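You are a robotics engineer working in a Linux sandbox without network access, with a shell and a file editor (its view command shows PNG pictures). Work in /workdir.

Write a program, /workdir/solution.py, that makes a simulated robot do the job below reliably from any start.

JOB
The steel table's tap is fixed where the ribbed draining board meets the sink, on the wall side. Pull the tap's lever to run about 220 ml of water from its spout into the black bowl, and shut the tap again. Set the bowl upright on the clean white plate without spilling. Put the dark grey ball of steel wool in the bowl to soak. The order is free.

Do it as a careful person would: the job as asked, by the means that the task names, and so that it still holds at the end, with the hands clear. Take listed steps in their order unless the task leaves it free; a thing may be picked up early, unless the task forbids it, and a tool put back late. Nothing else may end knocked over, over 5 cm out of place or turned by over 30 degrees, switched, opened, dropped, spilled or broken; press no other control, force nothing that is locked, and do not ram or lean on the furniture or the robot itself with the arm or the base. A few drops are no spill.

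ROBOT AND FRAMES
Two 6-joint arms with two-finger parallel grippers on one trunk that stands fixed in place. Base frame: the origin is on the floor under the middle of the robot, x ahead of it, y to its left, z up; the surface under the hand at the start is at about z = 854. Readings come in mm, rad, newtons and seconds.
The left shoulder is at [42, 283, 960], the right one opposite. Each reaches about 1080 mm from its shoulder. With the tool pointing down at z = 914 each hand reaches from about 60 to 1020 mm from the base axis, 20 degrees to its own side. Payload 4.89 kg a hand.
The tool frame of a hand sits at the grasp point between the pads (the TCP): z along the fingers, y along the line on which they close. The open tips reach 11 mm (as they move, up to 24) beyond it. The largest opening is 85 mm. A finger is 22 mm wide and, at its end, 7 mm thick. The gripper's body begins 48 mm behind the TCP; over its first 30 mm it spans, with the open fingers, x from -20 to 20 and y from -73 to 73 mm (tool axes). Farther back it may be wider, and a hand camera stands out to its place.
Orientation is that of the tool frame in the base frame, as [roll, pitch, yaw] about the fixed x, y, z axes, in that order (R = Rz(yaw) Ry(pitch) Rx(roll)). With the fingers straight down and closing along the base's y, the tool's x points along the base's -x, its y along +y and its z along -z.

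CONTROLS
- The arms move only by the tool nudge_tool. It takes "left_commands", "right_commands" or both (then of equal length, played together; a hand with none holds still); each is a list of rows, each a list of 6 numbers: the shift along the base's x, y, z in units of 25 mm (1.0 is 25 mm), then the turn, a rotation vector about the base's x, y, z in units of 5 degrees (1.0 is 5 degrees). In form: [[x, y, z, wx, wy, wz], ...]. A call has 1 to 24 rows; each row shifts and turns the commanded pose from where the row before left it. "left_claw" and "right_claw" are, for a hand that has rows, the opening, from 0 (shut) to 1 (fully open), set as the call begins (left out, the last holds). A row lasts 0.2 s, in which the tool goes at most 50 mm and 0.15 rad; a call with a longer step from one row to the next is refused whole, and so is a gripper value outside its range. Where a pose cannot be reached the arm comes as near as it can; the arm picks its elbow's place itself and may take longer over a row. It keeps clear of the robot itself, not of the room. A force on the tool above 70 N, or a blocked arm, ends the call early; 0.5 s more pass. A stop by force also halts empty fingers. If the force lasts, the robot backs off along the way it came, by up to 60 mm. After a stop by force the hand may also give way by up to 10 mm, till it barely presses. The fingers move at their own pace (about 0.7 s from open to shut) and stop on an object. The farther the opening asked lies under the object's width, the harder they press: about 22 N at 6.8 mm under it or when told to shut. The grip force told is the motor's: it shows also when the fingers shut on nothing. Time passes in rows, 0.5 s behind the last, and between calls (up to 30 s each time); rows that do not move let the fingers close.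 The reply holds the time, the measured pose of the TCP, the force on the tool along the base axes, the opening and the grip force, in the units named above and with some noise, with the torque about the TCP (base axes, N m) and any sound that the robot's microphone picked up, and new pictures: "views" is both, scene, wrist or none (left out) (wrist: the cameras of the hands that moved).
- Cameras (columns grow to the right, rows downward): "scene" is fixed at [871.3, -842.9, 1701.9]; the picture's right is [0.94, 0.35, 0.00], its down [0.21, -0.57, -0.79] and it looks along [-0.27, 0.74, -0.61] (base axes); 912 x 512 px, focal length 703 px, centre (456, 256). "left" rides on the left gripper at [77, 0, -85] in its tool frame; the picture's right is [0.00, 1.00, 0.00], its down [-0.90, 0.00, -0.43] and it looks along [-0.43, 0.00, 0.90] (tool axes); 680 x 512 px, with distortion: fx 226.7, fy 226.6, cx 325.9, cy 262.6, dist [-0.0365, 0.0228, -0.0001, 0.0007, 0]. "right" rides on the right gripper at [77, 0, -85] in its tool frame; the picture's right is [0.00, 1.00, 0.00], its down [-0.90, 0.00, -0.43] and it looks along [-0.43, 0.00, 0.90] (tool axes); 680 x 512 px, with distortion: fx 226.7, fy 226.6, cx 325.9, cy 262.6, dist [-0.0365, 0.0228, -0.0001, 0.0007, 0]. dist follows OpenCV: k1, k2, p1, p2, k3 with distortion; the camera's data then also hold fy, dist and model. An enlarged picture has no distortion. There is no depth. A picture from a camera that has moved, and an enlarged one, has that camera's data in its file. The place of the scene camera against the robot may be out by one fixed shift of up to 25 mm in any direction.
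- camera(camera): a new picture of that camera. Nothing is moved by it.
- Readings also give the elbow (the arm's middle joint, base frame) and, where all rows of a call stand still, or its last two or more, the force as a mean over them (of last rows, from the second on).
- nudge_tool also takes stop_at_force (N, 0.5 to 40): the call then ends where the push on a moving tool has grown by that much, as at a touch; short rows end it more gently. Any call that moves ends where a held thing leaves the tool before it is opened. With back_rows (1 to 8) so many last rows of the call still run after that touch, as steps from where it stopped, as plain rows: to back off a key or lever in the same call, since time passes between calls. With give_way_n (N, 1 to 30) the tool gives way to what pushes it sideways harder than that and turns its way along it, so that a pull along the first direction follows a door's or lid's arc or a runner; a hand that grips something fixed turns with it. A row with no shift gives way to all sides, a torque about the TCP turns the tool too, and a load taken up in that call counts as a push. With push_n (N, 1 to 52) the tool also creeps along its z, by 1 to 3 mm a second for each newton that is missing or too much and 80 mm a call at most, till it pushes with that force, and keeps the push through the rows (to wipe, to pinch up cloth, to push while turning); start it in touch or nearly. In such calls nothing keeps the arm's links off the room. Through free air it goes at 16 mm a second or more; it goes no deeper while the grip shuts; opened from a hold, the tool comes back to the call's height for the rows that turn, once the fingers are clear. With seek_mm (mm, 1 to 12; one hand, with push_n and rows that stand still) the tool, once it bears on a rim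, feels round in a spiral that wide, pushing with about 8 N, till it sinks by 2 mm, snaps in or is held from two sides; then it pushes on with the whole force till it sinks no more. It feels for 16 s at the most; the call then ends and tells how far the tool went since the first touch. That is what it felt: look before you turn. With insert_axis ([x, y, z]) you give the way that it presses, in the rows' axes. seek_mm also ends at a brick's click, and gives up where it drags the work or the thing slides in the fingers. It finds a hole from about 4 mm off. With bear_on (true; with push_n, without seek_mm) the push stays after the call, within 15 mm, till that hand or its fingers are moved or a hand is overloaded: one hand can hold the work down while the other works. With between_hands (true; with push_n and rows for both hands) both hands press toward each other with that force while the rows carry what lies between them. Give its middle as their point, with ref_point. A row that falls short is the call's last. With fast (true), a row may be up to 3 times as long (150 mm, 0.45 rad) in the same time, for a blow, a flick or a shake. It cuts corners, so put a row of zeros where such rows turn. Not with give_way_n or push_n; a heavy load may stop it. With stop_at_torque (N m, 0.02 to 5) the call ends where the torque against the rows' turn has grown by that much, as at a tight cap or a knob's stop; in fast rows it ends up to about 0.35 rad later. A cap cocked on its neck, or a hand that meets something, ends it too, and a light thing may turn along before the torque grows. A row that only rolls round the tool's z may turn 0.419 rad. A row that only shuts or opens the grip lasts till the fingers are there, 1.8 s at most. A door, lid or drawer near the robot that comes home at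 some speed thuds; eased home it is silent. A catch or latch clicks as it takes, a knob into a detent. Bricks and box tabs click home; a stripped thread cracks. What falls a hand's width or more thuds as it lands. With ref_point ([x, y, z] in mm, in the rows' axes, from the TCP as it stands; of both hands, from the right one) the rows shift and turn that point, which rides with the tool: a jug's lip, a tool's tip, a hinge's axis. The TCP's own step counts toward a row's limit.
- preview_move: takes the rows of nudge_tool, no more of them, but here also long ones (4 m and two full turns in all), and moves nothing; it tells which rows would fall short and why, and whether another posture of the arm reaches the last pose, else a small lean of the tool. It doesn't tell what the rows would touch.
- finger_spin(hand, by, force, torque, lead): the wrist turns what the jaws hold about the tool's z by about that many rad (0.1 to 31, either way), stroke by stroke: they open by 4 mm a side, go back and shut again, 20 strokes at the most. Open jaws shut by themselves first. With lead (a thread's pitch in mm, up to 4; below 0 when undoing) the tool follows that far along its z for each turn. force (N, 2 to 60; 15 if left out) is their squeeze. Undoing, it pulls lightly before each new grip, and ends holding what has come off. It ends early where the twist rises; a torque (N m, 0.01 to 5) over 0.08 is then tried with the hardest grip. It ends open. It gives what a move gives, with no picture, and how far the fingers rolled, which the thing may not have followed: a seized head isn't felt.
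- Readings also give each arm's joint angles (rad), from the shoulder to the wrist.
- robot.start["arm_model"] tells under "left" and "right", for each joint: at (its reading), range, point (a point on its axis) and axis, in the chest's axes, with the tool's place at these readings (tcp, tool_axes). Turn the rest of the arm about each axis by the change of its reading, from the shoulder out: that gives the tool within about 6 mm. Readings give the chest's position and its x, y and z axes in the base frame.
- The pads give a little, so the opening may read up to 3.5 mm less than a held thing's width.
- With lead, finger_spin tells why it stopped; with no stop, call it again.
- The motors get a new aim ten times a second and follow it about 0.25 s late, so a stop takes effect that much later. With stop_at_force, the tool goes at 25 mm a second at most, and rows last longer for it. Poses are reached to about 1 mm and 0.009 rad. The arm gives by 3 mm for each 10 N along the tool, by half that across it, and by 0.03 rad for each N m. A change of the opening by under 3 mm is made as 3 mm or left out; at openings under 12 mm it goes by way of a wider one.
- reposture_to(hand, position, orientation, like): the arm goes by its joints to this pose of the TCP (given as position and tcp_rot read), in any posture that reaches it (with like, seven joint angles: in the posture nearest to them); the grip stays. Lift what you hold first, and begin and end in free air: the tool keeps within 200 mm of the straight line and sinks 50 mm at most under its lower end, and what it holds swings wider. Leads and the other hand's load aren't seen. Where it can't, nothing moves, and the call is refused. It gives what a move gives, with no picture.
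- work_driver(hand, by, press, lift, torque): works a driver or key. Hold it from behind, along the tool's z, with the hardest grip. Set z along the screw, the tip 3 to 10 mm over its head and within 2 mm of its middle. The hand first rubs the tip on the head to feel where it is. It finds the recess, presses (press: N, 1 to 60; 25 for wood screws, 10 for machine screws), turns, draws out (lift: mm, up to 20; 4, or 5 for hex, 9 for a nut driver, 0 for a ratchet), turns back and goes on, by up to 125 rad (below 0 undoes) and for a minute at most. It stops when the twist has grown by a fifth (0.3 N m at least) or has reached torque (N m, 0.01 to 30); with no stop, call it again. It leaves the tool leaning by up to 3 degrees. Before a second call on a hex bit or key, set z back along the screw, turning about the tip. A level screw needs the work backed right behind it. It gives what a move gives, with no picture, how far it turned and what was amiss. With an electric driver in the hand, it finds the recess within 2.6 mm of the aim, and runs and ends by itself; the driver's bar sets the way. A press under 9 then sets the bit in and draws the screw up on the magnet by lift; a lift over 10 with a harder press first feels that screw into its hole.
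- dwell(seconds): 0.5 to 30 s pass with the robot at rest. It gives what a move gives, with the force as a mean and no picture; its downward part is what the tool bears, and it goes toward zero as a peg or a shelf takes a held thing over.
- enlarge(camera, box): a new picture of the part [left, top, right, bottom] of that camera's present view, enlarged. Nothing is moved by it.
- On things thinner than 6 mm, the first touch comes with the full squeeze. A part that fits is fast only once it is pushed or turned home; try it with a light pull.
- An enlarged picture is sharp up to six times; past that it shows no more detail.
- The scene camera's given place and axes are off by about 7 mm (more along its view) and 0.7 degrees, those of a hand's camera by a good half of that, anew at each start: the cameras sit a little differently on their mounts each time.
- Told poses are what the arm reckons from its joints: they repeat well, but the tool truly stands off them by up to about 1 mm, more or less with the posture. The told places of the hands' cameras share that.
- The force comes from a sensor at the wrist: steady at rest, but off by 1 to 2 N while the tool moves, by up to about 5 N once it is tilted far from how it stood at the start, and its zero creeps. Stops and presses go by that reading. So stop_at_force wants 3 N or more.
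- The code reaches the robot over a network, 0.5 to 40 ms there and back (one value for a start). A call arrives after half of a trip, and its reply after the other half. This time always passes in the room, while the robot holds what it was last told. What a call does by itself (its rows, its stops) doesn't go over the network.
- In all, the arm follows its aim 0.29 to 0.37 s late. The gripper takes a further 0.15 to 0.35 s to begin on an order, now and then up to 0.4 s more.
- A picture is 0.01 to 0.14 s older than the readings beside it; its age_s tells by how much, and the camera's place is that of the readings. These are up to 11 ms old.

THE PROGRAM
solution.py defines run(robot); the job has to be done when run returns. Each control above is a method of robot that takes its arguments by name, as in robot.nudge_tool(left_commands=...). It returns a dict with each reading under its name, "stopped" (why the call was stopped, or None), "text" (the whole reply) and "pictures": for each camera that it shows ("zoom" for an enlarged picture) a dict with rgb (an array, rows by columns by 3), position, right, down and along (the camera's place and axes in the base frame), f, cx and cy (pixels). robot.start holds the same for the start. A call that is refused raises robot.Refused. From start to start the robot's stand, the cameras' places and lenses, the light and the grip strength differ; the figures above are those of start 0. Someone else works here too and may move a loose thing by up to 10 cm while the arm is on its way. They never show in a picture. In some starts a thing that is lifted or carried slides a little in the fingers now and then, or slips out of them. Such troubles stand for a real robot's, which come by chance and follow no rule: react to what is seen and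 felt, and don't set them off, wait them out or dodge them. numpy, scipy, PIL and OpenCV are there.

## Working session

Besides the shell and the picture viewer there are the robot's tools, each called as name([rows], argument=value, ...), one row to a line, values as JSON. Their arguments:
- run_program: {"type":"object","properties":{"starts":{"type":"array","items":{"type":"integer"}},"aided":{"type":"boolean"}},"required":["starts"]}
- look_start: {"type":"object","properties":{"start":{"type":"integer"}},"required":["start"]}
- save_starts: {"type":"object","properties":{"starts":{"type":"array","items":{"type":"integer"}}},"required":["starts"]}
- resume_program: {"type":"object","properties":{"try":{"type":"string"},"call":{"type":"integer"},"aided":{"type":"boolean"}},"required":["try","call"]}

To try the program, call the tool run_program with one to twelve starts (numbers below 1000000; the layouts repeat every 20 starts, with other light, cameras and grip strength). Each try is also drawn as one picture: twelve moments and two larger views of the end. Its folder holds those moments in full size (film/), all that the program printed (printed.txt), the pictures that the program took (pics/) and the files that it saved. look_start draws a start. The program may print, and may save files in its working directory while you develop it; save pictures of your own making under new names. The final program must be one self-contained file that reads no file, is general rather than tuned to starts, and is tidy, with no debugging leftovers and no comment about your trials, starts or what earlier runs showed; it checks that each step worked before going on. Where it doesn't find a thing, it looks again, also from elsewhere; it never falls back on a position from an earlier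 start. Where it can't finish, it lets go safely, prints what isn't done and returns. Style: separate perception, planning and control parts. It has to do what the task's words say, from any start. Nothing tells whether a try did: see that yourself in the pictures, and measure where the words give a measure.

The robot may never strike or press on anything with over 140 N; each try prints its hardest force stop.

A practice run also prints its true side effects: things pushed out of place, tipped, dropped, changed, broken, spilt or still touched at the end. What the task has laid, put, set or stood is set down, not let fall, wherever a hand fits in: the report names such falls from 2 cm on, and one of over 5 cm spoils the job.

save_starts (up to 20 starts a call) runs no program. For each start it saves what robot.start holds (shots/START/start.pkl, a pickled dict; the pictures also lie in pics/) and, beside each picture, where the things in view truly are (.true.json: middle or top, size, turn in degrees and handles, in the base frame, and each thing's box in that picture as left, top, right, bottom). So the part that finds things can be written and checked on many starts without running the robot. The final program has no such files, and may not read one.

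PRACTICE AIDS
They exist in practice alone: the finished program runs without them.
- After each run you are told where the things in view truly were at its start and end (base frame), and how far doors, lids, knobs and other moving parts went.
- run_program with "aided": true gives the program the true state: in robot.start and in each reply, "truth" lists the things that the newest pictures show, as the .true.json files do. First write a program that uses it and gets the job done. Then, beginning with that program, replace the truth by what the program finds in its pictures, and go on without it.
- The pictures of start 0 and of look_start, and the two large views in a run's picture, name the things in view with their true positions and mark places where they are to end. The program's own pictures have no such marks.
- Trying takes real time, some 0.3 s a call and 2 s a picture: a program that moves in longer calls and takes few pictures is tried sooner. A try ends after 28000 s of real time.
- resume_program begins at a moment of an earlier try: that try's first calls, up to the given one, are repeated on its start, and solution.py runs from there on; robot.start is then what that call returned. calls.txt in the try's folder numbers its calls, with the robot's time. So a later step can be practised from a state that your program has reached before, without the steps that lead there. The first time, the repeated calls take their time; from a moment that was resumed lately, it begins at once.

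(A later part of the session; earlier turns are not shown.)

run_program(starts=[79,80,81,82,83,84,85,86,87,88,89,90])

```text
start 79: the program ran to its end; ended at 213 s after 165 calls; force stops 0; side effects: none; picture: runs/031_start79/film.png
truly, at the start (base frame, mm): plastic bowl middle [660.0, -100.0, 887.0], turned -90.0 degrees; side plate middle [790.0, -240.0, 864.0], turned -90.0 degrees; steel scourer middle [570.0, -290.0, 871.0], turned -90.0 degrees; spray button middle [734.0, 137.0, 1018.0], slid to -0.0 (shut 0.0, open 3.0); spray spout middle [821.0, 69.0, 1171.0], turned to -0.0 degrees (shut 0.0, open 75.0); plastic scraper middle [664.0, -422.0, 864.0], turned -74.0 degrees; paint flake middle [579.0, -212.0, 856.0], turned -69.0 degrees; paint flake middle [642.0, -216.0, 861.0], turned -16.0 degrees; small ladle middle [713.0, -455.0, 883.0], turned -72.0 degrees; paint flake middle [581.0, -118.0, 853.0], turned -94.0 degrees; spray head middle [980.0, -435.0, 1013.0], turned -90.0 degrees; large ladle middle [774.0, -477.0, 891.0], turned -72.0 degrees; tap lever middle [855.0, -14.0, 949.0], turned to -0.0 degrees (shut 0.0, open 24.0)
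truly, at the end (base frame, mm): plastic bowl middle [790.0, -242.0, 893.0], turned -88.0 degrees; side plate middle [790.0, -240.0, 864.0], turned -90.0 degrees; steel scourer middle [787.0, -243.0, 901.0], turned -91.0 degrees; small ladle middle [713.0, -455.0, 883.0], turned -72.0 degrees; plastic scraper middle [664.0, -422.0, 864.0], turned -74.0 degrees; spray button middle [734.0, 137.0, 1018.0], slid to -0.0 (shut 0.0, open 3.0); large ladle middle [774.0, -477.0, 891.0], turned -72.0 degrees; spray head middle [980.0, -435.0, 1013.0], turned -90.0 degrees; spray bottle middle [980.0, -424.0, 983.0], turned -90.0 degrees; spray spout middle [821.0, 69.0, 1171.0], turned to -0.0 degrees (shut 0.0, open 75.0); paint flake middle [642.0, -216.0, 861.0], turned -16.0 degrees; paint flake middle [579.0, -212.0, 856.0], turned -69.0 degrees; paint flake middle [581.0, -118.0, 853.0], turned -94.0 degrees; tap lever middle [855.0, -14.0, 949.0], turned to 0.0 degrees (shut 0.0, open 24.0)
truly, parts that move: spray button slides from 0 (shut) to 3 (open) mm: -0 at the start, -0 to -0 on the way, -0 at the end; spray spout turns from 0 (shut) to 75 (open) degrees: -0 at the start, -0 to -0 on the way, -0 at the end; tap lever turns from 0 (shut) to 24 (open) degrees: -0 at the start, -0 to 6.8 on the way, 0 at the end; spray trigger turns from 0 (shut) to 20 (open) degrees: -0 at the start, -0 to -0 on the way, -0 at the end
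The bowl holds about 221 ml.
Done.

start 80: the program ran to its end; ended at 206 s after 165 calls; force stops 0; side effects: none; picture: runs/031_start80/film.png
truly, at the start (base frame, mm): plastic bowl middle [560.0, 50.0, 887.0], turned -90.0 degrees; side plate middle [690.0, -90.0, 864.0], turned -90.0 degrees; steel scourer middle [470.0, -140.0, 871.0], turned -90.0 degrees; spray button middle [634.0, 287.0, 1018.0], slid to -0.0 (shut 0.0, open 3.0); spray spout middle [721.0, 219.0, 1171.0], turned to -0.0 degrees (shut 0.0, open 75.0); plastic scraper middle [564.0, -272.0, 864.0], turned -74.0 degrees; small ladle middle [613.0, -305.0, 883.0], turned -72.0 degrees; paint flake middle [542.0, -66.0, 861.0], turned -16.0 degrees; paint flake middle [479.0, -62.0, 856.0], turned -69.0 degrees; tap lever middle [755.0, 136.0, 949.0], turned to -0.0 degrees (shut 0.0, open 24.0); large ladle middle [674.0, -327.0, 891.0], turned -72.0 degrees; paint flake middle [375.0, 245.0, 851.0], turned -30.0 degrees; spray head middle [880.0, -285.0, 1013.0], turned -90.0 degrees; paint flake middle [481.0, 32.0, 853.0], turned -94.0 degrees; spray bottle middle [880.0, -274.0, 983.0], turned -90.0 degrees; paint flake middle [790.0, 117.0, 852.0], turned -58.0 degrees
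truly, at the end (base frame, mm): plastic bowl middle [690.0, -93.0, 893.0], turned -87.0 degrees; side plate middle [690.0, -90.0, 864.0], turned -90.0 degrees; steel scourer middle [687.0, -94.0, 900.0], turned -91.0 degrees; small ladle middle [613.0, -305.0, 883.0], turned -72.0 degrees; plastic scraper middle [564.0, -272.0, 864.0], turned -74.0 degrees; spray button middle [634.0, 287.0, 1018.0], slid to -0.0 (shut 0.0, open 3.0); large ladle middle [674.0, -327.0, 891.0], turned -72.0 degrees; spray head middle [880.0, -285.0, 1013.0], turned -90.0 degrees; spray bottle middle [880.0, -274.0, 983.0], turned -90.0 degrees; spray spout middle [721.0, 219.0, 1171.0], turned to -0.0 degrees (shut 0.0, open 75.0); paint flake middle [542.0, -66.0, 861.0], turned -16.0 degrees; paint flake middle [479.0, -62.0, 856.0], turned -69.0 degrees; paint flake middle [481.0, 32.0, 853.0], turned -94.0 degrees; tap lever middle [755.0, 136.0, 949.0], turned to -0.0 degrees (shut 0.0, open 24.0)
truly, parts that move: spray button slides from 0 (shut) to 3 (open) mm: -0 at the start, -0 to -0 on the way, -0 at the end; spray spout turns from 0 (shut) to 75 (open) degrees: -0 at the start, -0 to -0 on the way, -0 at the end; tap lever turns from 0 (shut) to 24 (open) degrees: -0 at the start, -0 to 6.5 on the way, -0 at the end
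The bowl holds about 216 ml.
Done.

start 81: the program ran to its end; ended at 211 s after 177 calls; force stops 0; side effects: none; picture: runs/031_start81/film.png
truly, at the start (base frame, mm): plastic bowl middle [710.0, -100.0, 887.0], turned -90.0 degrees; side plate middle [840.0, -240.0, 864.0], turned -90.0 degrees; steel scourer middle [620.0, -290.0, 871.0], turned -90.0 degrees; spray button middle [784.0, 137.0, 1018.0], slid to -0.0 (shut 0.0, open 3.0); paint flake middle [629.0, -212.0, 856.0], turned -69.0 degrees; spray spout middle [871.0, 69.0, 1171.0], turned to -0.0 degrees (shut 0.0, open 75.0); plastic scraper middle [714.0, -421.0, 864.0], turned -74.0 degrees; paint flake middle [692.0, -216.0, 861.0], turned -16.0 degrees; paint flake middle [631.0, -118.0, 853.0], turned -94.0 degrees
truly, at the end (base frame, mm): plastic bowl middle [837.0, -240.0, 893.0], turned -88.0 degrees; side plate middle [840.0, -240.0, 864.0], turned -90.0 degrees; steel scourer middle [836.0, -242.0, 901.0], turned -91.0 degrees; small ladle middle [763.0, -455.0, 883.0], turned -72.0 degrees; plastic scraper middle [714.0, -421.0, 864.0], turned -74.0 degrees; spray button middle [784.0, 137.0, 1018.0], slid to -0.0 (shut 0.0, open 3.0); large ladle middle [824.0, -477.0, 891.0], turned -72.0 degrees; spray head middle [1030.0, -435.0, 1013.0], turned -90.0 degrees; spray bottle middle [1030.0, -424.0, 983.0], turned -90.0 degrees; spray spout middle [871.0, 69.0, 1171.0], turned to -0.0 degrees (shut 0.0, open 75.0); paint flake middle [692.0, -216.0, 861.0], turned -16.0 degrees; paint flake middle [629.0, -212.0, 856.0], turned -69.0 degrees; paint flake middle [631.0, -118.0, 853.0], turned -94.0 degrees; tap lever middle [905.0, -14.0, 949.0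], turned to -0.0 degrees (shut 0.0, open 24.0)
truly, parts that move: spray button slides from 0 (shut) to 3 (open) mm: -0 at the start, -0 to -0 on the way, -0 at the end; spray spout turns from 0 (shut) to 75 (open) degrees: -0 at the start, -0 to -0 on the way, -0 at the end; tap lever turns from 0 (shut) to 24 (open) degrees: -0 at the start, -0 to 6 on the way, -0 at the end
The bowl holds about 220 ml.
Done.

start 82: the program ran to its end; ended at 207 s after 169 calls; force stops 0; side effects: none; picture: runs/031_start82/film.png
truly, at the start (base frame, mm): plastic bowl middle [560.0, -150.0, 887.0], turned -90.0 degrees; side plate middle [690.0, -290.0, 864.0], turned -90.0 degrees; steel scourer middle [470.0, -340.0, 871.0], turned -90.0 degrees; spray button middle [634.0, 87.0, 1018.0], slid to -0.0 (shut 0.0, open 3.0); spray spout middle [721.0, 19.0, 1171.0], turned to -0.0 degrees (shut 0.0, open 75.0); plastic scraper middle [564.0, -472.0, 864.0], turned -74.0 degrees; paint flake middle [542.0, -266.0, 861.0], turned -16.0 degrees; paint flake middle [479.0, -262.0, 856.0], turned -69.0 degrees; spray head middle [880.0, -485.0, 1013.0], turned -90.0 degrees; small ladle middle [613.0, -505.0, 883.0], turned -72.0 degrees; spray trigger middle [880.0, -505.0, 1121.0], turned to -0.0 degrees (shut 0.0, open 20.0); paint flake middle [481.0, -168.0, 853.0], turned -94.0 degrees; large ladle middle [674.0, -527.0, 891.0], turned -72.0 degrees
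truly, at the end (base frame, mm): plastic bowl middle [689.0, -292.0, 893.0], turned -88.0 degrees; side plate middle [690.0, -290.0, 864.0], turned -90.0 degrees; steel scourer middle [687.0, -293.0, 901.0], turned -90.0 degrees; small ladle middle [613.0, -505.0, 883.0], turned -72.0 degrees; plastic scraper middle [564.0, -472.0, 864.0], turned -74.0 degrees; spray button middle [634.0, 87.0, 1018.0], slid to -0.0 (shut 0.0, open 3.0); large ladle middle [674.0, -527.0, 891.0], turned -72.0 degrees; spray head middle [880.0, -485.0, 1013.0], turned -90.0 degrees; spray spout middle [721.0, 19.0, 1171.0], turned to -0.0 degrees (shut 0.0, open 75.0); spray bottle middle [880.0, -474.0, 983.0], turned -90.0 degrees; paint flake middle [542.0, -266.0, 861.0], turned -16.0 degrees; paint flake middle [479.0, -262.0, 856.0], turned -69.0 degrees; paint flake middle [481.0, -168.0, 853.0], turned -94.0 degrees; tap lever middle [755.0, -64.0, 949.0], turned to -0.0 degrees (shut 0.0, open 24.0)
truly, parts that move: spray button slides from 0 (shut) to 3 (open) mm: -0 at the start, -0 to -0 on the way, -0 at the end; spray spout turns from 0 (shut) to 75 (open) degrees: -0 at the start, -0 to -0 on the way, -0 at the end; spray trigger turns from 0 (shut) to 20 (open) degrees: -0 at the start, -0 to -0 on the way, -0 at the end; tap lever turns from 0 (shut) to 24 (open) degrees: -0 at the start, -0 to 6.1 on the way, -0 at the end
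The bowl holds about 220 ml.
Done.

start 83: the program ran to its end; ended at 202 s after 165 calls; force stops 0; side effects: none; picture: runs/031_start83/film.png
truly, at the start (base frame, mm): plastic bowl middle [610.0, -150.0, 887.0], turned -90.0 degrees; side plate middle [740.0, -290.0, 864.0], turned -90.0 degrees; steel scourer middle [520.0, -340.0, 871.0], turned -90.0 degrees; plastic scraper middle [614.0, -471.0, 864.0], turned -74.0 degrees; small ladle middle [663.0, -505.0, 883.0], turned -72.0 degrees; paint flake middle [592.0, -266.0, 861.0], turned -16.0 degrees; paint flake middle [529.0, -262.0, 856.0], turned -69.0 degrees; spray button middle [684.0, 87.0, 1018.0], slid to -0.0 (shut 0.0, open 3.0); paint flake middle [425.0, 45.0, 851.0], turned -30.0 degrees; large ladle middle [724.0, -527.0, 891.0], turned -72.0 degrees; spray head middle [930.0, -485.0, 1013.0], turned -90.0 degrees; spray trigger middle [930.0, -505.0, 1121.0], turned to -0.0 degrees (shut 0.0, open 20.0); spray spout middle [771.0, 19.0, 1171.0], turned to -0.0 degrees (shut 0.0, open 75.0); paint flake middle [531.0, -168.0, 853.0], turned -94.0 degrees; spray bottle middle [930.0, -474.0, 983.0], turned -90.0 degrees
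truly, at the end (base frame, mm): plastic bowl middle [738.0, -290.0, 893.0], turned -87.0 degrees; side plate middle [740.0, -290.0, 864.0], turned -90.0 degrees; steel scourer middle [735.0, -291.0, 900.0], turned -90.0 degrees; small ladle middle [663.0, -505.0, 883.0], turned -72.0 degrees; plastic scraper middle [614.0, -471.0, 864.0], turned -74.0 degrees; spray button middle [684.0, 87.0, 1018.0], slid to -0.0 (shut 0.0, open 3.0); large ladle middle [724.0, -527.0, 891.0], turned -72.0 degrees; spray head middle [930.0, -485.0, 1013.0], turned -90.0 degrees; spray trigger middle [930.0, -505.0, 1121.0], turned to -0.0 degrees (shut 0.0, open 20.0); spray bottle middle [930.0, -474.0, 983.0], turned -90.0 degrees; spray spout middle [771.0, 19.0, 1171.0], turned to -0.0 degrees (shut 0.0, open 75.0); paint flake middle [592.0, -266.0, 861.0], turned -16.0 degrees; paint flake middle [529.0, -262.0, 856.0], turned -69.0 degrees; paint flake middle [531.0, -168.0, 853.0], turned -94.0 degrees; tap lever middle [805.0, -64.0, 949.0], turned to -0.0 degrees (shut 0.0, open 24.0)
truly, parts that move: spray button slides from 0 (shut) to 3 (open) mm: -0 at the start, -0 to -0 on the way, -0 at the end; spray trigger turns from 0 (shut) to 20 (open) degrees: -0 at the start, -0 to -0 on the way, -0 at the end; spray spout turns from 0 (shut) to 75 (open) degrees: -0 at the start, -0 to -0 on the way, -0 at the end; tap lever turns from 0 (shut) to 24 (open) degrees: -0 at the start, -0 to 6.6 on the way, -0 at the end
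The bowl holds about 220 ml.
Done.

start 84: the program ran to its end; ended at 216 s after 165 calls; force stops 0; side effects: none; picture: runs/031_start84/film.png
truly, at the start (base frame, mm): plastic bowl middle [610.0, -100.0, 887.0], turned -90.0 degrees; side plate middle [740.0, -240.0, 864.0], turned -90.0 degrees; steel scourer middle [520.0, -290.0, 871.0], turned -90.0 degrees; spray button middle [684.0, 137.0, 1018.0], slid to -0.0 (shut 0.0, open 3.0); spray spout middle [771.0, 69.0, 1171.0], turned to -0.0 degrees (shut 0.0, open 75.0); paint flake middle [529.0, -212.0, 856.0], turned -69.0 degrees; paint flake middle [592.0, -216.0, 861.0], turned -16.0 degrees; paint flake middle [531.0, -118.0, 853.0], turned -94.0 degrees; plastic scraper middle [614.0, -422.0, 864.0], turned -74.0 degrees; tap lever middle [805.0, -14.0, 949.0], turned to -0.0 degrees (shut 0.0, open 24.0)
truly, at the end (base frame, mm): plastic bowl middle [738.0, -241.0, 893.0], turned -88.0 degrees; side plate middle [740.0, -240.0, 864.0], turned -90.0 degrees; steel scourer middle [735.0, -242.0, 900.0], turned -90.0 degrees; small ladle middle [663.0, -455.0, 883.0], turned -72.0 degrees; plastic scraper middle [614.0, -422.0, 864.0], turned -74.0 degrees; spray button middle [684.0, 137.0, 1018.0], slid to -0.0 (shut 0.0, open 3.0); large ladle middle [724.0, -477.0, 891.0], turned -72.0 degrees; spray head middle [930.0, -435.0, 1013.0], turned -90.0 degrees; spray trigger middle [930.0, -455.0, 1121.0], turned to -0.0 degrees (shut 0.0, open 20.0); spray bottle middle [930.0, -424.0, 983.0], turned -90.0 degrees; spray spout middle [771.0, 69.0, 1171.0], turned to -0.0 degrees (shut 0.0, open 75.0); paint flake middle [592.0, -216.0, 861.0], turned -16.0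 degrees; paint flake middle [529.0, -212.0, 856.0], turned -69.0 degrees; paint flake middle [531.0, -118.0, 853.0], turned -94.0 degrees; tap lever middle [805.0, -14.0, 949.0], turned to -0.0 degrees (shut 0.0, open 24.0)
truly, parts that move: spray button slides from 0 (shut) to 3 (open) mm: -0 at the start, -0 to -0 on the way, -0 at the end; spray spout turns from 0 (shut) to 75 (open) degrees: -0 at the start, -0 to -0 on the way, -0 at the end; tap lever turns from 0 (shut) to 24 (open) degrees: -0 at the start, -0 to 7.1 on the way, -0 at the end; spray trigger turns from 0 (shut) to 20 (open) degrees: -0 at the start, -0 to -0 on the way, -0 at the end
The bowl holds about 213 ml.
Done.

start 85: the program ran to its end; ended at 207 s after 165 calls; force stops 0; side effects: none; picture: runs/031_start85/film.png
truly, at the start (base frame, mm): plastic bowl middle [660.0, -50.0, 887.0], turned -90.0 degrees; side plate middle [790.0, -190.0, 864.0], turned -90.0 degrees; steel scourer middle [570.0, -240.0, 871.0], turned -90.0 degrees; spray button middle [734.0, 187.0, 1018.0], slid to -0.0 (shut 0.0, open 3.0); spray spout middle [821.0, 119.0, 1171.0], turned to -0.0 degrees (shut 0.0, open 75.0); paint flake middle [579.0, -162.0, 856.0], turned -69.0 degrees; plastic scraper middle [664.0, -371.0, 864.0], turned -74.0 degrees; paint flake middle [642.0, -166.0, 861.0], turned -16.0 degrees; small ladle middle [713.0, -405.0, 883.0], turned -72.0 degrees
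truly, at the end (base frame, mm): plastic bowl middle [788.0, -192.0, 893.0], turned -87.0 degrees; side plate middle [790.0, -190.0, 864.0], turned -90.0 degrees; steel scourer middle [786.0, -191.0, 901.0], turned -91.0 degrees; small ladle middle [713.0, -405.0, 883.0], turned -72.0 degrees; plastic scraper middle [664.0, -371.0, 864.0], turned -74.0 degrees; spray button middle [734.0, 187.0, 1018.0], slid to -0.0 (shut 0.0, open 3.0); large ladle middle [774.0, -427.0, 891.0], turned -72.0 degrees; spray head middle [980.0, -385.0, 1013.0], turned -90.0 degrees; spray trigger middle [980.0, -405.0, 1121.0], turned to -0.0 degrees (shut 0.0, open 20.0); spray bottle middle [980.0, -374.0, 983.0], turned -90.0 degrees; spray spout middle [821.0, 119.0, 1171.0], turned to -0.0 degrees (shut 0.0, open 75.0); paint flake middle [642.0, -166.0, 861.0], turned -16.0 degrees; paint flake middle [579.0, -162.0, 856.0], turned -69.0 degrees; paint flake middle [581.0, -68.0, 853.0], turned -94.0 degrees; tap lever middle [855.0, 36.0, 949.0], turned to -0.0 degrees (shut 0.0, open 24.0)
truly, parts that move: spray button slides from 0 (shut) to 3 (open) mm: -0 at the start, -0 to -0 on the way, -0 at the end; spray spout turns from 0 (shut) to 75 (open) degrees: -0 at the start, -0 to -0 on the way, -0 at the end; tap lever turns from 0 (shut) to 24 (open) degrees: -0 at the start, -0 to 6.5 on the way, -0 at the end; spray trigger turns from 0 (shut) to 20 (open) degrees: -0 at the start, -0 to -0 on the way, -0 at the end
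The bowl holds about 220 ml.
Done.

start 86: the program ran to its end; ended at 210 s after 167 calls; force stops 0; side effects: none; picture: runs/031_start86/film.png
truly, at the start (base frame, mm): plastic bowl middle [610.0, 0.0, 887.0], turned -90.0 degrees; side plate middle [740.0, -140.0, 864.0], turned -90.0 degrees; steel scourer middle [520.0, -190.0, 871.0], turned -90.0 degrees; spray button middle [684.0, 237.0, 1018.0], slid to -0.0 (shut 0.0, open 3.0); spray spout middle [771.0, 169.0, 1171.0], turned to -0.0 degrees (shut 0.0, open 75.0); plastic scraper middle [614.0, -322.0, 864.0], turned -74.0 degrees; paint flake middle [529.0, -112.0, 856.0], turned -69.0 degrees; paint flake middle [592.0, -116.0, 861.0], turned -16.0 degrees; small ladle middle [663.0, -355.0, 883.0], turned -72.0 degrees; paint flake middle [425.0, 195.0, 851.0], turned -30.0 degrees; paint flake middle [531.0, -18.0, 853.0], turned -94.0 degrees; tap lever middle [805.0, 86.0, 949.0], turned to -0.0 degrees (shut 0.0, open 24.0); large ladle middle [724.0, -377.0, 891.0], turned -72.0 degrees; spray head middle [930.0, -335.0, 1013.0], turned -90.0 degrees; spray trigger middle [930.0, -355.0, 1121.0], turned to -0.0 degrees (shut 0.0, open 20.0)
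truly, at the end (base frame, mm): plastic bowl middle [736.0, -142.0, 893.0], turned -87.0 degrees; side plate middle [740.0, -140.0, 864.0], turned -90.0 degrees; steel scourer middle [737.0, -146.0, 901.0], turned -93.0 degrees; small ladle middle [663.0, -355.0, 883.0], turned -72.0 degrees; plastic scraper middle [614.0, -322.0, 864.0], turned -74.0 degrees; spray button middle [684.0, 237.0, 1018.0], slid to -0.0 (shut 0.0, open 3.0); large ladle middle [724.0, -377.0, 891.0], turned -72.0 degrees; spray head middle [930.0, -335.0, 1013.0], turned -90.0 degrees; spray bottle middle [930.0, -324.0, 983.0], turned -90.0 degrees; spray spout middle [771.0, 169.0, 1171.0], turned to -0.0 degrees (shut 0.0, open 75.0); paint flake middle [592.0, -116.0, 861.0], turned -16.0 degrees; paint flake middle [529.0, -112.0, 856.0], turned -69.0 degrees; paint flake middle [531.0, -18.0, 853.0], turned -94.0 degrees; tap lever middle [805.0, 86.0, 949.0], turned to -0.0 degrees (shut 0.0, open 24.0)
truly, parts that move: spray button slides from 0 (shut) to 3 (open) mm: -0 at the start, -0 to -0 on the way, -0 at the end; spray spout turns from 0 (shut) to 75 (open) degrees: -0 at the start, -0 to -0 on the way, -0 at the end; tap lever turns from 0 (shut) to 24 (open) degrees: -0 at the start, -0 to 6.5 on the way, -0 at the end; spray trigger turns from 0 (shut) to 20 (open) degrees: -0 at the start, -0 to -0 on the way, -0 at the end
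The bowl holds about 220 ml.
Done.

start 87: the program ran to its end; ended at 220 s after 175 calls; force stops 0; side effects: none; picture: runs/031_start87/film.png
truly, at the start (base frame, mm): plastic bowl middle [660.0, -100.0, 887.0], turned -90.0 degrees; side plate middle [790.0, -240.0, 864.0], turned -90.0 degrees; steel scourer middle [570.0, -290.0, 871.0], turned -90.0 degrees; spray button middle [734.0, 137.0, 1018.0], slid to -0.0 (shut 0.0, open 3.0); spray spout middle [821.0, 69.0, 1171.0], turned to -0.0 degrees (shut 0.0, open 75.0); plastic scraper middle [664.0, -421.0, 864.0], turned -74.0 degrees; paint flake middle [579.0, -212.0, 856.0], turned -69.0 degrees; paint flake middle [642.0, -216.0, 861.0], turned -16.0 degrees; paint flake middle [581.0, -118.0, 853.0], turned -94.0 degrees; tap lever middle [855.0, -14.0, 949.0], turned to -0.0 degrees (shut 0.0, open 24.0); small ladle middle [713.0, -455.0, 883.0], turned -72.0 degrees
truly, at the end (base frame, mm): plastic bowl middle [788.0, -241.0, 893.0], turned -88.0 degrees; side plate middle [790.0, -240.0, 864.0], turned -90.0 degrees; steel scourer middle [786.0, -242.0, 900.0], turned -91.0 degrees; small ladle middle [713.0, -455.0, 883.0], turned -72.0 degrees; plastic scraper middle [664.0, -421.0, 864.0], turned -74.0 degrees; spray button middle [734.0, 137.0, 1018.0], slid to -0.0 (shut 0.0, open 3.0); large ladle middle [774.0, -477.0, 891.0], turned -72.0 degrees; spray head middle [980.0, -435.0, 1013.0], turned -90.0 degrees; spray bottle middle [980.0, -424.0, 983.0], turned -90.0 degrees; spray spout middle [821.0, 69.0, 1171.0], turned to -0.0 degrees (shut 0.0, open 75.0); paint flake middle [642.0, -216.0, 861.0], turned -16.0 degrees; paint flake middle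 [579.0, -212.0, 856.0], turned -69.0 degrees; paint flake middle [581.0, -118.0, 853.0], turned -94.0 degrees; tap lever middle [855.0, -14.0, 949.0], turned to -0.0 degrees (shut 0.0, open 24.0)
truly, parts that move: spray button slides from 0 (shut) to 3 (open) mm: -0 at the start, -0 to -0 on the way, -0 at the end; spray spout turns from 0 (shut) to 75 (open) degrees: -0 at the start, -0 to -0 on the way, -0 at the end; tap lever turns from 0 (shut) to 24 (open) degrees: -0 at the start, -0 to 6.5 on the way, -0 at the end; spray trigger turns from 0 (shut) to 20 (open) degrees: -0 at the start, -0 to -0 on the way, -0 at the end
The bowl holds about 220 ml.
Done.

start 88: the program ran to its end; ended at 215 s after 171 calls; force stops 0; side effects: none; picture: runs/031_start88/film.png
truly, at the start (base frame, mm): plastic bowl middle [560.0, 50.0, 887.0], turned -90.0 degrees; side plate middle [690.0, -90.0, 864.0], turned -90.0 degrees; steel scourer middle [470.0, -140.0, 871.0], turned -90.0 degrees; spray button middle [634.0, 287.0, 1018.0], slid to -0.0 (shut 0.0, open 3.0); spray spout middle [721.0, 219.0, 1171.0], turned to -0.0 degrees (shut 0.0, open 75.0); tap lever middle [755.0, 136.0, 949.0], turned to -0.0 degrees (shut 0.0, open 24.0); plastic scraper middle [564.0, -272.0, 864.0], turned -74.0 degrees; paint flake middle [542.0, -66.0, 861.0], turned -16.0 degrees; paint flake middle [375.0, 245.0, 851.0], turned -30.0 degrees; paint flake middle [479.0, -62.0, 856.0], turned -69.0 degrees; small ladle middle [613.0, -305.0, 883.0], turned -72.0 degrees; spray head middle [880.0, -285.0, 1013.0], turned -90.0 degrees; large ladle middle [674.0, -327.0, 891.0], turned -72.0 degrees; paint flake middle [481.0, 32.0, 853.0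], turned -94.0 degrees; paint flake middle [790.0, 117.0, 852.0], turned -58.0 degrees; spray bottle middle [880.0, -274.0, 983.0], turned -90.0 degrees
truly, at the end (base frame, mm): plastic bowl middle [688.0, -90.0, 893.0], turned -88.0 degrees; side plate middle [690.0, -90.0, 864.0], turned -90.0 degrees; steel scourer middle [685.0, -91.0, 900.0], turned -91.0 degrees; small ladle middle [613.0, -305.0, 883.0], turned -72.0 degrees; plastic scraper middle [564.0, -272.0, 864.0], turned -74.0 degrees; spray button middle [634.0, 287.0, 1018.0], slid to -0.0 (shut 0.0, open 3.0); large ladle middle [674.0, -327.0, 891.0], turned -72.0 degrees; spray head middle [880.0, -285.0, 1013.0], turned -90.0 degrees; spray bottle middle [880.0, -274.0, 983.0], turned -90.0 degrees; spray spout middle [721.0, 219.0, 1171.0], turned to -0.0 degrees (shut 0.0, open 75.0); paint flake middle [542.0, -66.0, 861.0], turned -16.0 degrees; paint flake middle [479.0, -62.0, 856.0], turned -69.0 degrees; paint flake middle [481.0, 32.0, 853.0], turned -94.0 degrees; tap lever middle [755.0, 136.0, 949.0], turned to -0.0 degrees (shut 0.0, open 24.0)
truly, parts that move: spray button slides from 0 (shut) to 3 (open) mm: -0 at the start, -0 to -0 on the way, -0 at the end; spray spout turns from 0 (shut) to 75 (open) degrees: -0 at the start, -0 to -0 on the way, -0 at the end; tap lever turns from 0 (shut) to 24 (open) degrees: -0 at the start, -0 to 7.3 on the way, -0 at the end; spray trigger turns from 0 (shut) to 20 (open) degrees: -0 at the start, -0 to -0 on the way, -0 at the end
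The bowl holds about 213 ml.
Done.

start 89: the program ran to its end; ended at 208 s after 167 calls; force stops 0; side effects: none; picture: runs/031_start89/film.png
truly, at the start (base frame, mm): plastic bowl middle [710.0, -100.0, 887.0], turned -90.0 degrees; side plate middle [840.0, -240.0, 864.0], turned -90.0 degrees; steel scourer middle [620.0, -290.0, 871.0], turned -90.0 degrees; spray button middle [784.0, 137.0, 1018.0], slid to -0.0 (shut 0.0, open 3.0); paint flake middle [525.0, 95.0, 851.0], turned -30.0 degrees; paint flake middle [629.0, -212.0, 856.0], turned -69.0 degrees; plastic scraper middle [714.0, -422.0, 864.0], turned -74.0 degrees; paint flake middle [692.0, -216.0, 861.0], turned -16.0 degrees; spray spout middle [871.0, 69.0, 1171.0], turned to -0.0 degrees (shut 0.0, open 75.0); paint flake middle [631.0, -118.0, 853.0], turned -94.0 degrees; small ladle middle [763.0, -455.0, 883.0], turned -72.0 degrees
truly, at the end (base frame, mm): plastic bowl middle [837.0, -241.0, 893.0], turned -86.0 degrees; side plate middle [840.0, -240.0, 864.0], turned -90.0 degrees; steel scourer middle [832.0, -241.0, 901.0], turned -91.0 degrees; small ladle middle [763.0, -455.0, 883.0], turned -72.0 degrees; plastic scraper middle [714.0, -422.0, 864.0], turned -74.0 degrees; spray button middle [784.0, 137.0, 1018.0], slid to -0.0 (shut 0.0, open 3.0); large ladle middle [824.0, -477.0, 891.0], turned -72.0 degrees; spray head middle [1030.0, -435.0, 1013.0], turned -90.0 degrees; spray trigger middle [1030.0, -455.0, 1121.0], turned to -0.0 degrees (shut 0.0, open 20.0); spray bottle middle [1030.0, -424.0, 983.0], turned -90.0 degrees; spray spout middle [871.0, 69.0, 1171.0], turned to -0.0 degrees (shut 0.0, open 75.0); paint flake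 middle [692.0, -216.0, 861.0], turned -16.0 degrees; paint flake middle [629.0, -212.0, 856.0], turned -69.0 degrees; paint flake middle [631.0, -118.0, 853.0], turned -94.0 degrees; tap lever middle [905.0, -14.0, 949.0], turned to -0.0 degrees (shut 0.0, open 24.0)
truly, parts that move: spray button slides from 0 (shut) to 3 (open) mm: -0 at the start, -0 to -0 on the way, -0 at the end; spray spout turns from 0 (shut) to 75 (open) degrees: -0 at the start, -0 to -0 on the way, -0 at the end; tap lever turns from 0 (shut) to 24 (open) degrees: -0 at the start, -0 to 6.7 on the way, -0 at the end; spray trigger turns from 0 (shut) to 20 (open) degrees: -0 at the start, -0 to -0 on the way, -0 at the end
The bowl holds about 220 ml.
Done.

start 90: the program ran to its end; ended at 214 s after 176 calls; force stops 0; side effects: none; picture: runs/031_start90/film.png
truly, at the start (base frame, mm): plastic bowl middle [560.0, -150.0, 887.0], turned -90.0 degrees; side plate middle [690.0, -290.0, 864.0], turned -90.0 degrees; steel scourer middle [470.0, -340.0, 871.0], turned -90.0 degrees; spray button middle [634.0, 87.0, 1018.0], slid to -0.0 (shut 0.0, open 3.0); spray spout middle [721.0, 19.0, 1171.0], turned to -0.0 degrees (shut 0.0, open 75.0); paint flake middle [479.0, -262.0, 856.0], turned -69.0 degrees; paint flake middle [542.0, -266.0, 861.0], turned -16.0 degrees; plastic scraper middle [564.0, -471.0, 864.0], turned -74.0 degrees; paint flake middle [481.0, -168.0, 853.0], turned -94.0 degrees; small ladle middle [613.0, -505.0, 883.0], turned -72.0 degrees; tap lever middle [755.0, -64.0, 949.0], turned to -0.0 degrees (shut 0.0, open 24.0)
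truly, at the end (base frame, mm): plastic bowl middle [688.0, -291.0, 893.0], turned -87.0 degrees; side plate middle [690.0, -290.0, 864.0], turned -90.0 degrees; steel scourer middle [687.0, -290.0, 901.0], turned -88.0 degrees; small ladle middle [613.0, -505.0, 883.0], turned -72.0 degrees; plastic scraper middle [564.0, -471.0, 864.0], turned -74.0 degrees; spray button middle [634.0, 87.0, 1018.0], slid to -0.0 (shut 0.0, open 3.0); large ladle middle [674.0, -527.0, 891.0], turned -72.0 degrees; spray head middle [880.0, -485.0, 1013.0], turned -90.0 degrees; spray bottle middle [880.0, -474.0, 983.0], turned -90.0 degrees; spray spout middle [721.0, 19.0, 1171.0], turned to -0.0 degrees (shut 0.0, open 75.0); paint flake middle [542.0, -266.0, 861.0], turned -16.0 degrees; paint flake middle [479.0, -262.0, 856.0], turned -69.0 degrees; paint flake middle [481.0, -168.0, 853.0], turned -94.0 degrees; tap lever middle [755.0, -64.0, 949.0], turned to -0.0 degrees (shut 0.0, open 24.0)
truly, parts that move: spray button slides from 0 (shut) to 3 (open) mm: -0 at the start, -0 to -0 on the way, -0 at the end; spray spout turns from 0 (shut) to 75 (open) degrees: -0 at the start, -0 to -0 on the way, -0 at the end; tap lever turns from 0 (shut) to 24 (open) degrees: -0 at the start, -0 to 6.4 on the way, -0 at the end; spray trigger turns from 0 (shut) to 20 (open) degrees: -0 at the start, -0 to -0 on the way, -0 at the end
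The bowl holds about 220 ml.
Done.
```

```bash
cd /workdir/dev; python3 x3.py '031_*' 2>&1 | cut -c1-110; cmp ../solution.py ../runs/031_start90/solution.py && echo same; grep -l Mishap ../runs/031_*/printed.txt; for s in 81 87 90; do echo $s; awk '{printf "%s ", substr($4,1,1)}' ../runs/031_start$s/calls.txt | tr -d ' '; echo; done
```

```text
031_start79 level [220. 220. 223. 226. 229. 229. 226.] median 226.0 depth 28.0 dwells 33
031_start80 level [229. 207. 223. 226. 210. 220. 223.] median 223.0 depth 27.0 dwells 32
031_start81 level [239. 233. 243. 229. 239. 239. 236.] median 239.0 depth 21.0 dwells 37
031_start82 level [236. 236. 229. 229. 226. 236. 229.] median 229.0 depth 33.0 dwells 36
031_start83 level [229. 226. 223. 223. 223. 220. 226.] median 223.0 depth 33.0 dwells 34
031_start84 level [220. 216. 216. 220. 226. 226. 220.] median 220.0 depth 32.0 dwells 34
031_start85 level [233. 223. 236. 223. 229. 226. 229.] median 229.0 depth 32.0 dwells 34
031_start86 level [236. 236. 233. 233. 243. 233. 229.] median 233.0 depth 35.0 dwells 35
031_start87 level [223. 210. 220. 216. 229. 226. 233.] median 223.0 depth 27.0 dwells 35
031_start88 level [216. 220. 223. 220. 229. 223. 213.] median 220.0 depth 34.0 dwells 33
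031_start89 level [226. 229. 233. 220. 233. 226. 229.] median 229.0 depth 28.0 dwells 34
031_start90 level [223. 229. 236. 233. 239. 233. 229.] median 233.0 depth 23.0 dwells 36
227.20519731877047 5.688119702760044
same
81
ncncncncnncncncncnncncncncncncncncncncncncncnndnddndcdcdcdcdcdcdcdcdcdcdcdcdcnddddddccnnndddddncncncncncncnccncncncccncccncdndndndndndndndndndnnnnncncncncncncncnnncnnnnnncncncnn
87
ncncncncnncncncncnncncncncncncncncncncncncncnndnddndcdcdcdcdcdcdcdcdcdcdcnddddddccnnndddddncncncncncnccncncncccncdndndndndndndndndndnnnnncncncncncncncnnncncncnnncnnnnnncncncnn
90
ncncncncnncncncncnncncncncncncncncncncncncncnndnddndcdcdcdcdcdcdcdcdcdcdcdcnddddddccnnndddddncncncncncncnccncncncccncdndndndndndndndndndnnnnncncncncncncnncncncnnncnnnnnncncncnn
```

View /workdir/dev/out/x3.png

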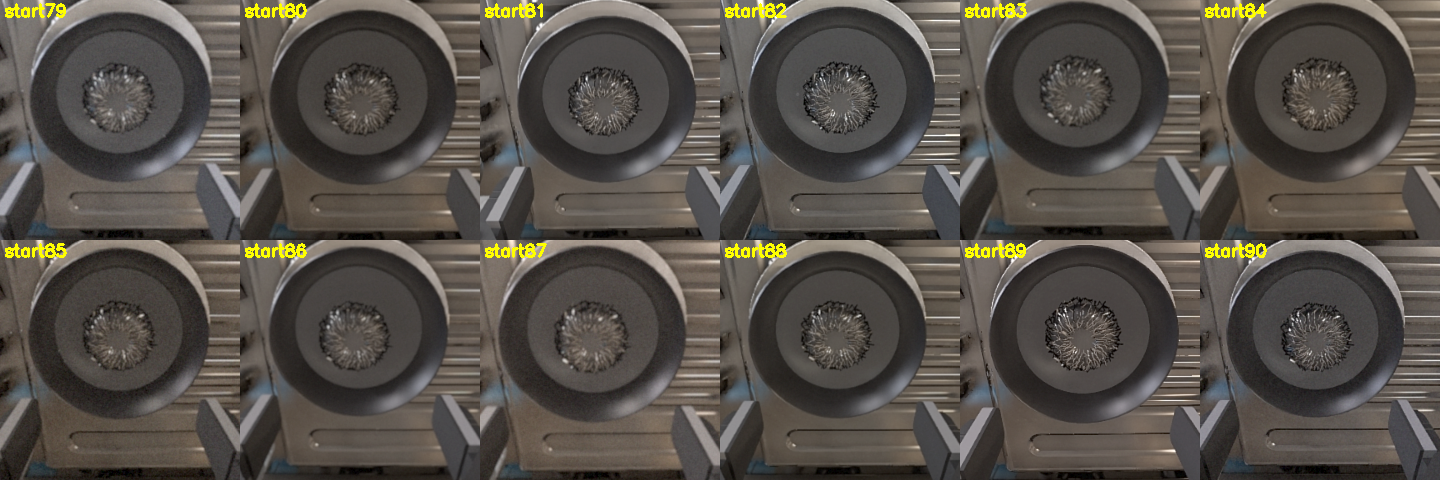

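View /workdir/runs/031_start90/film.png

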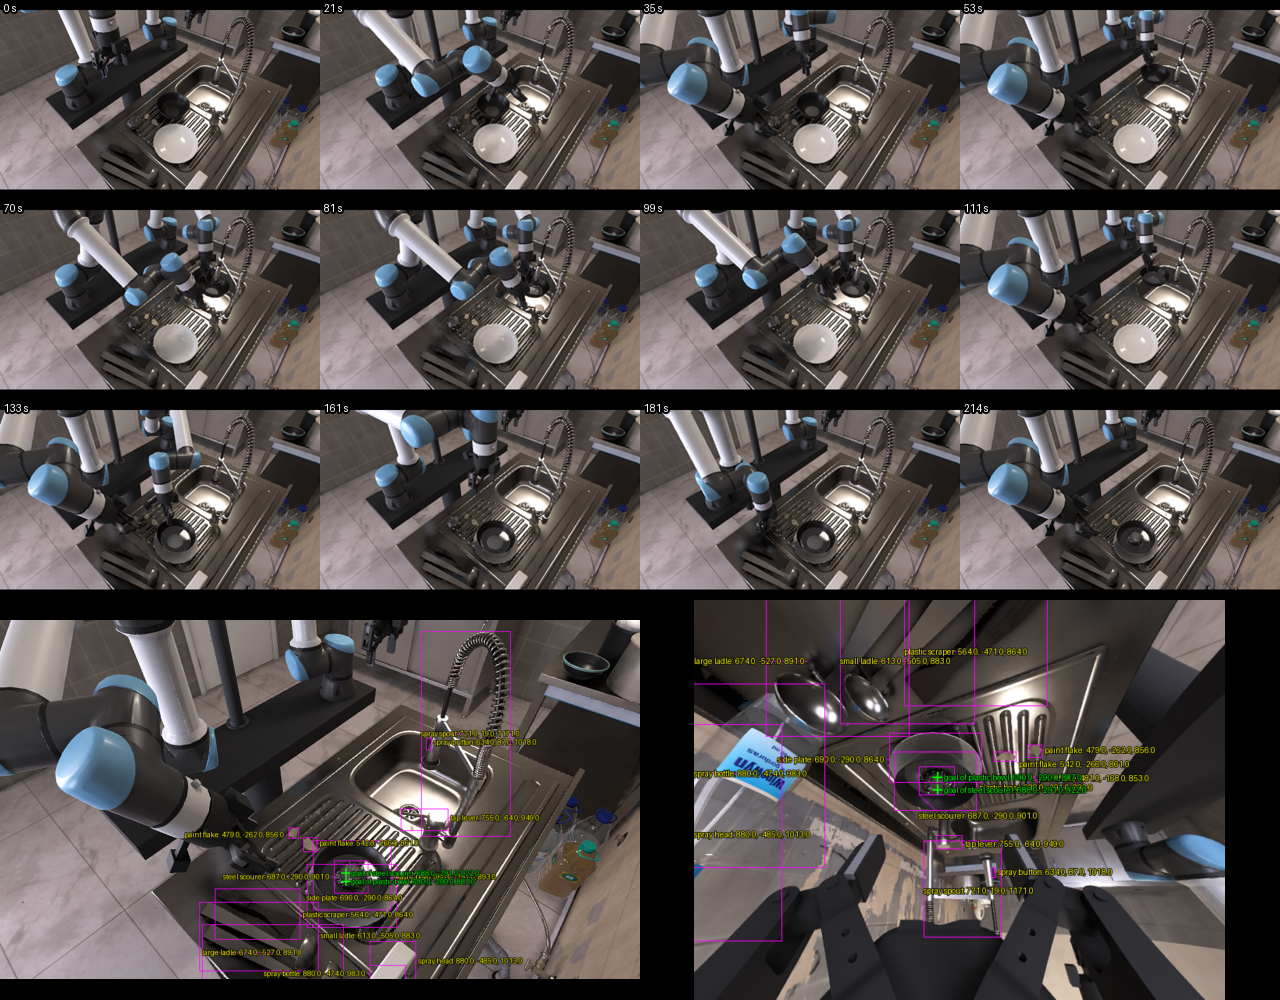

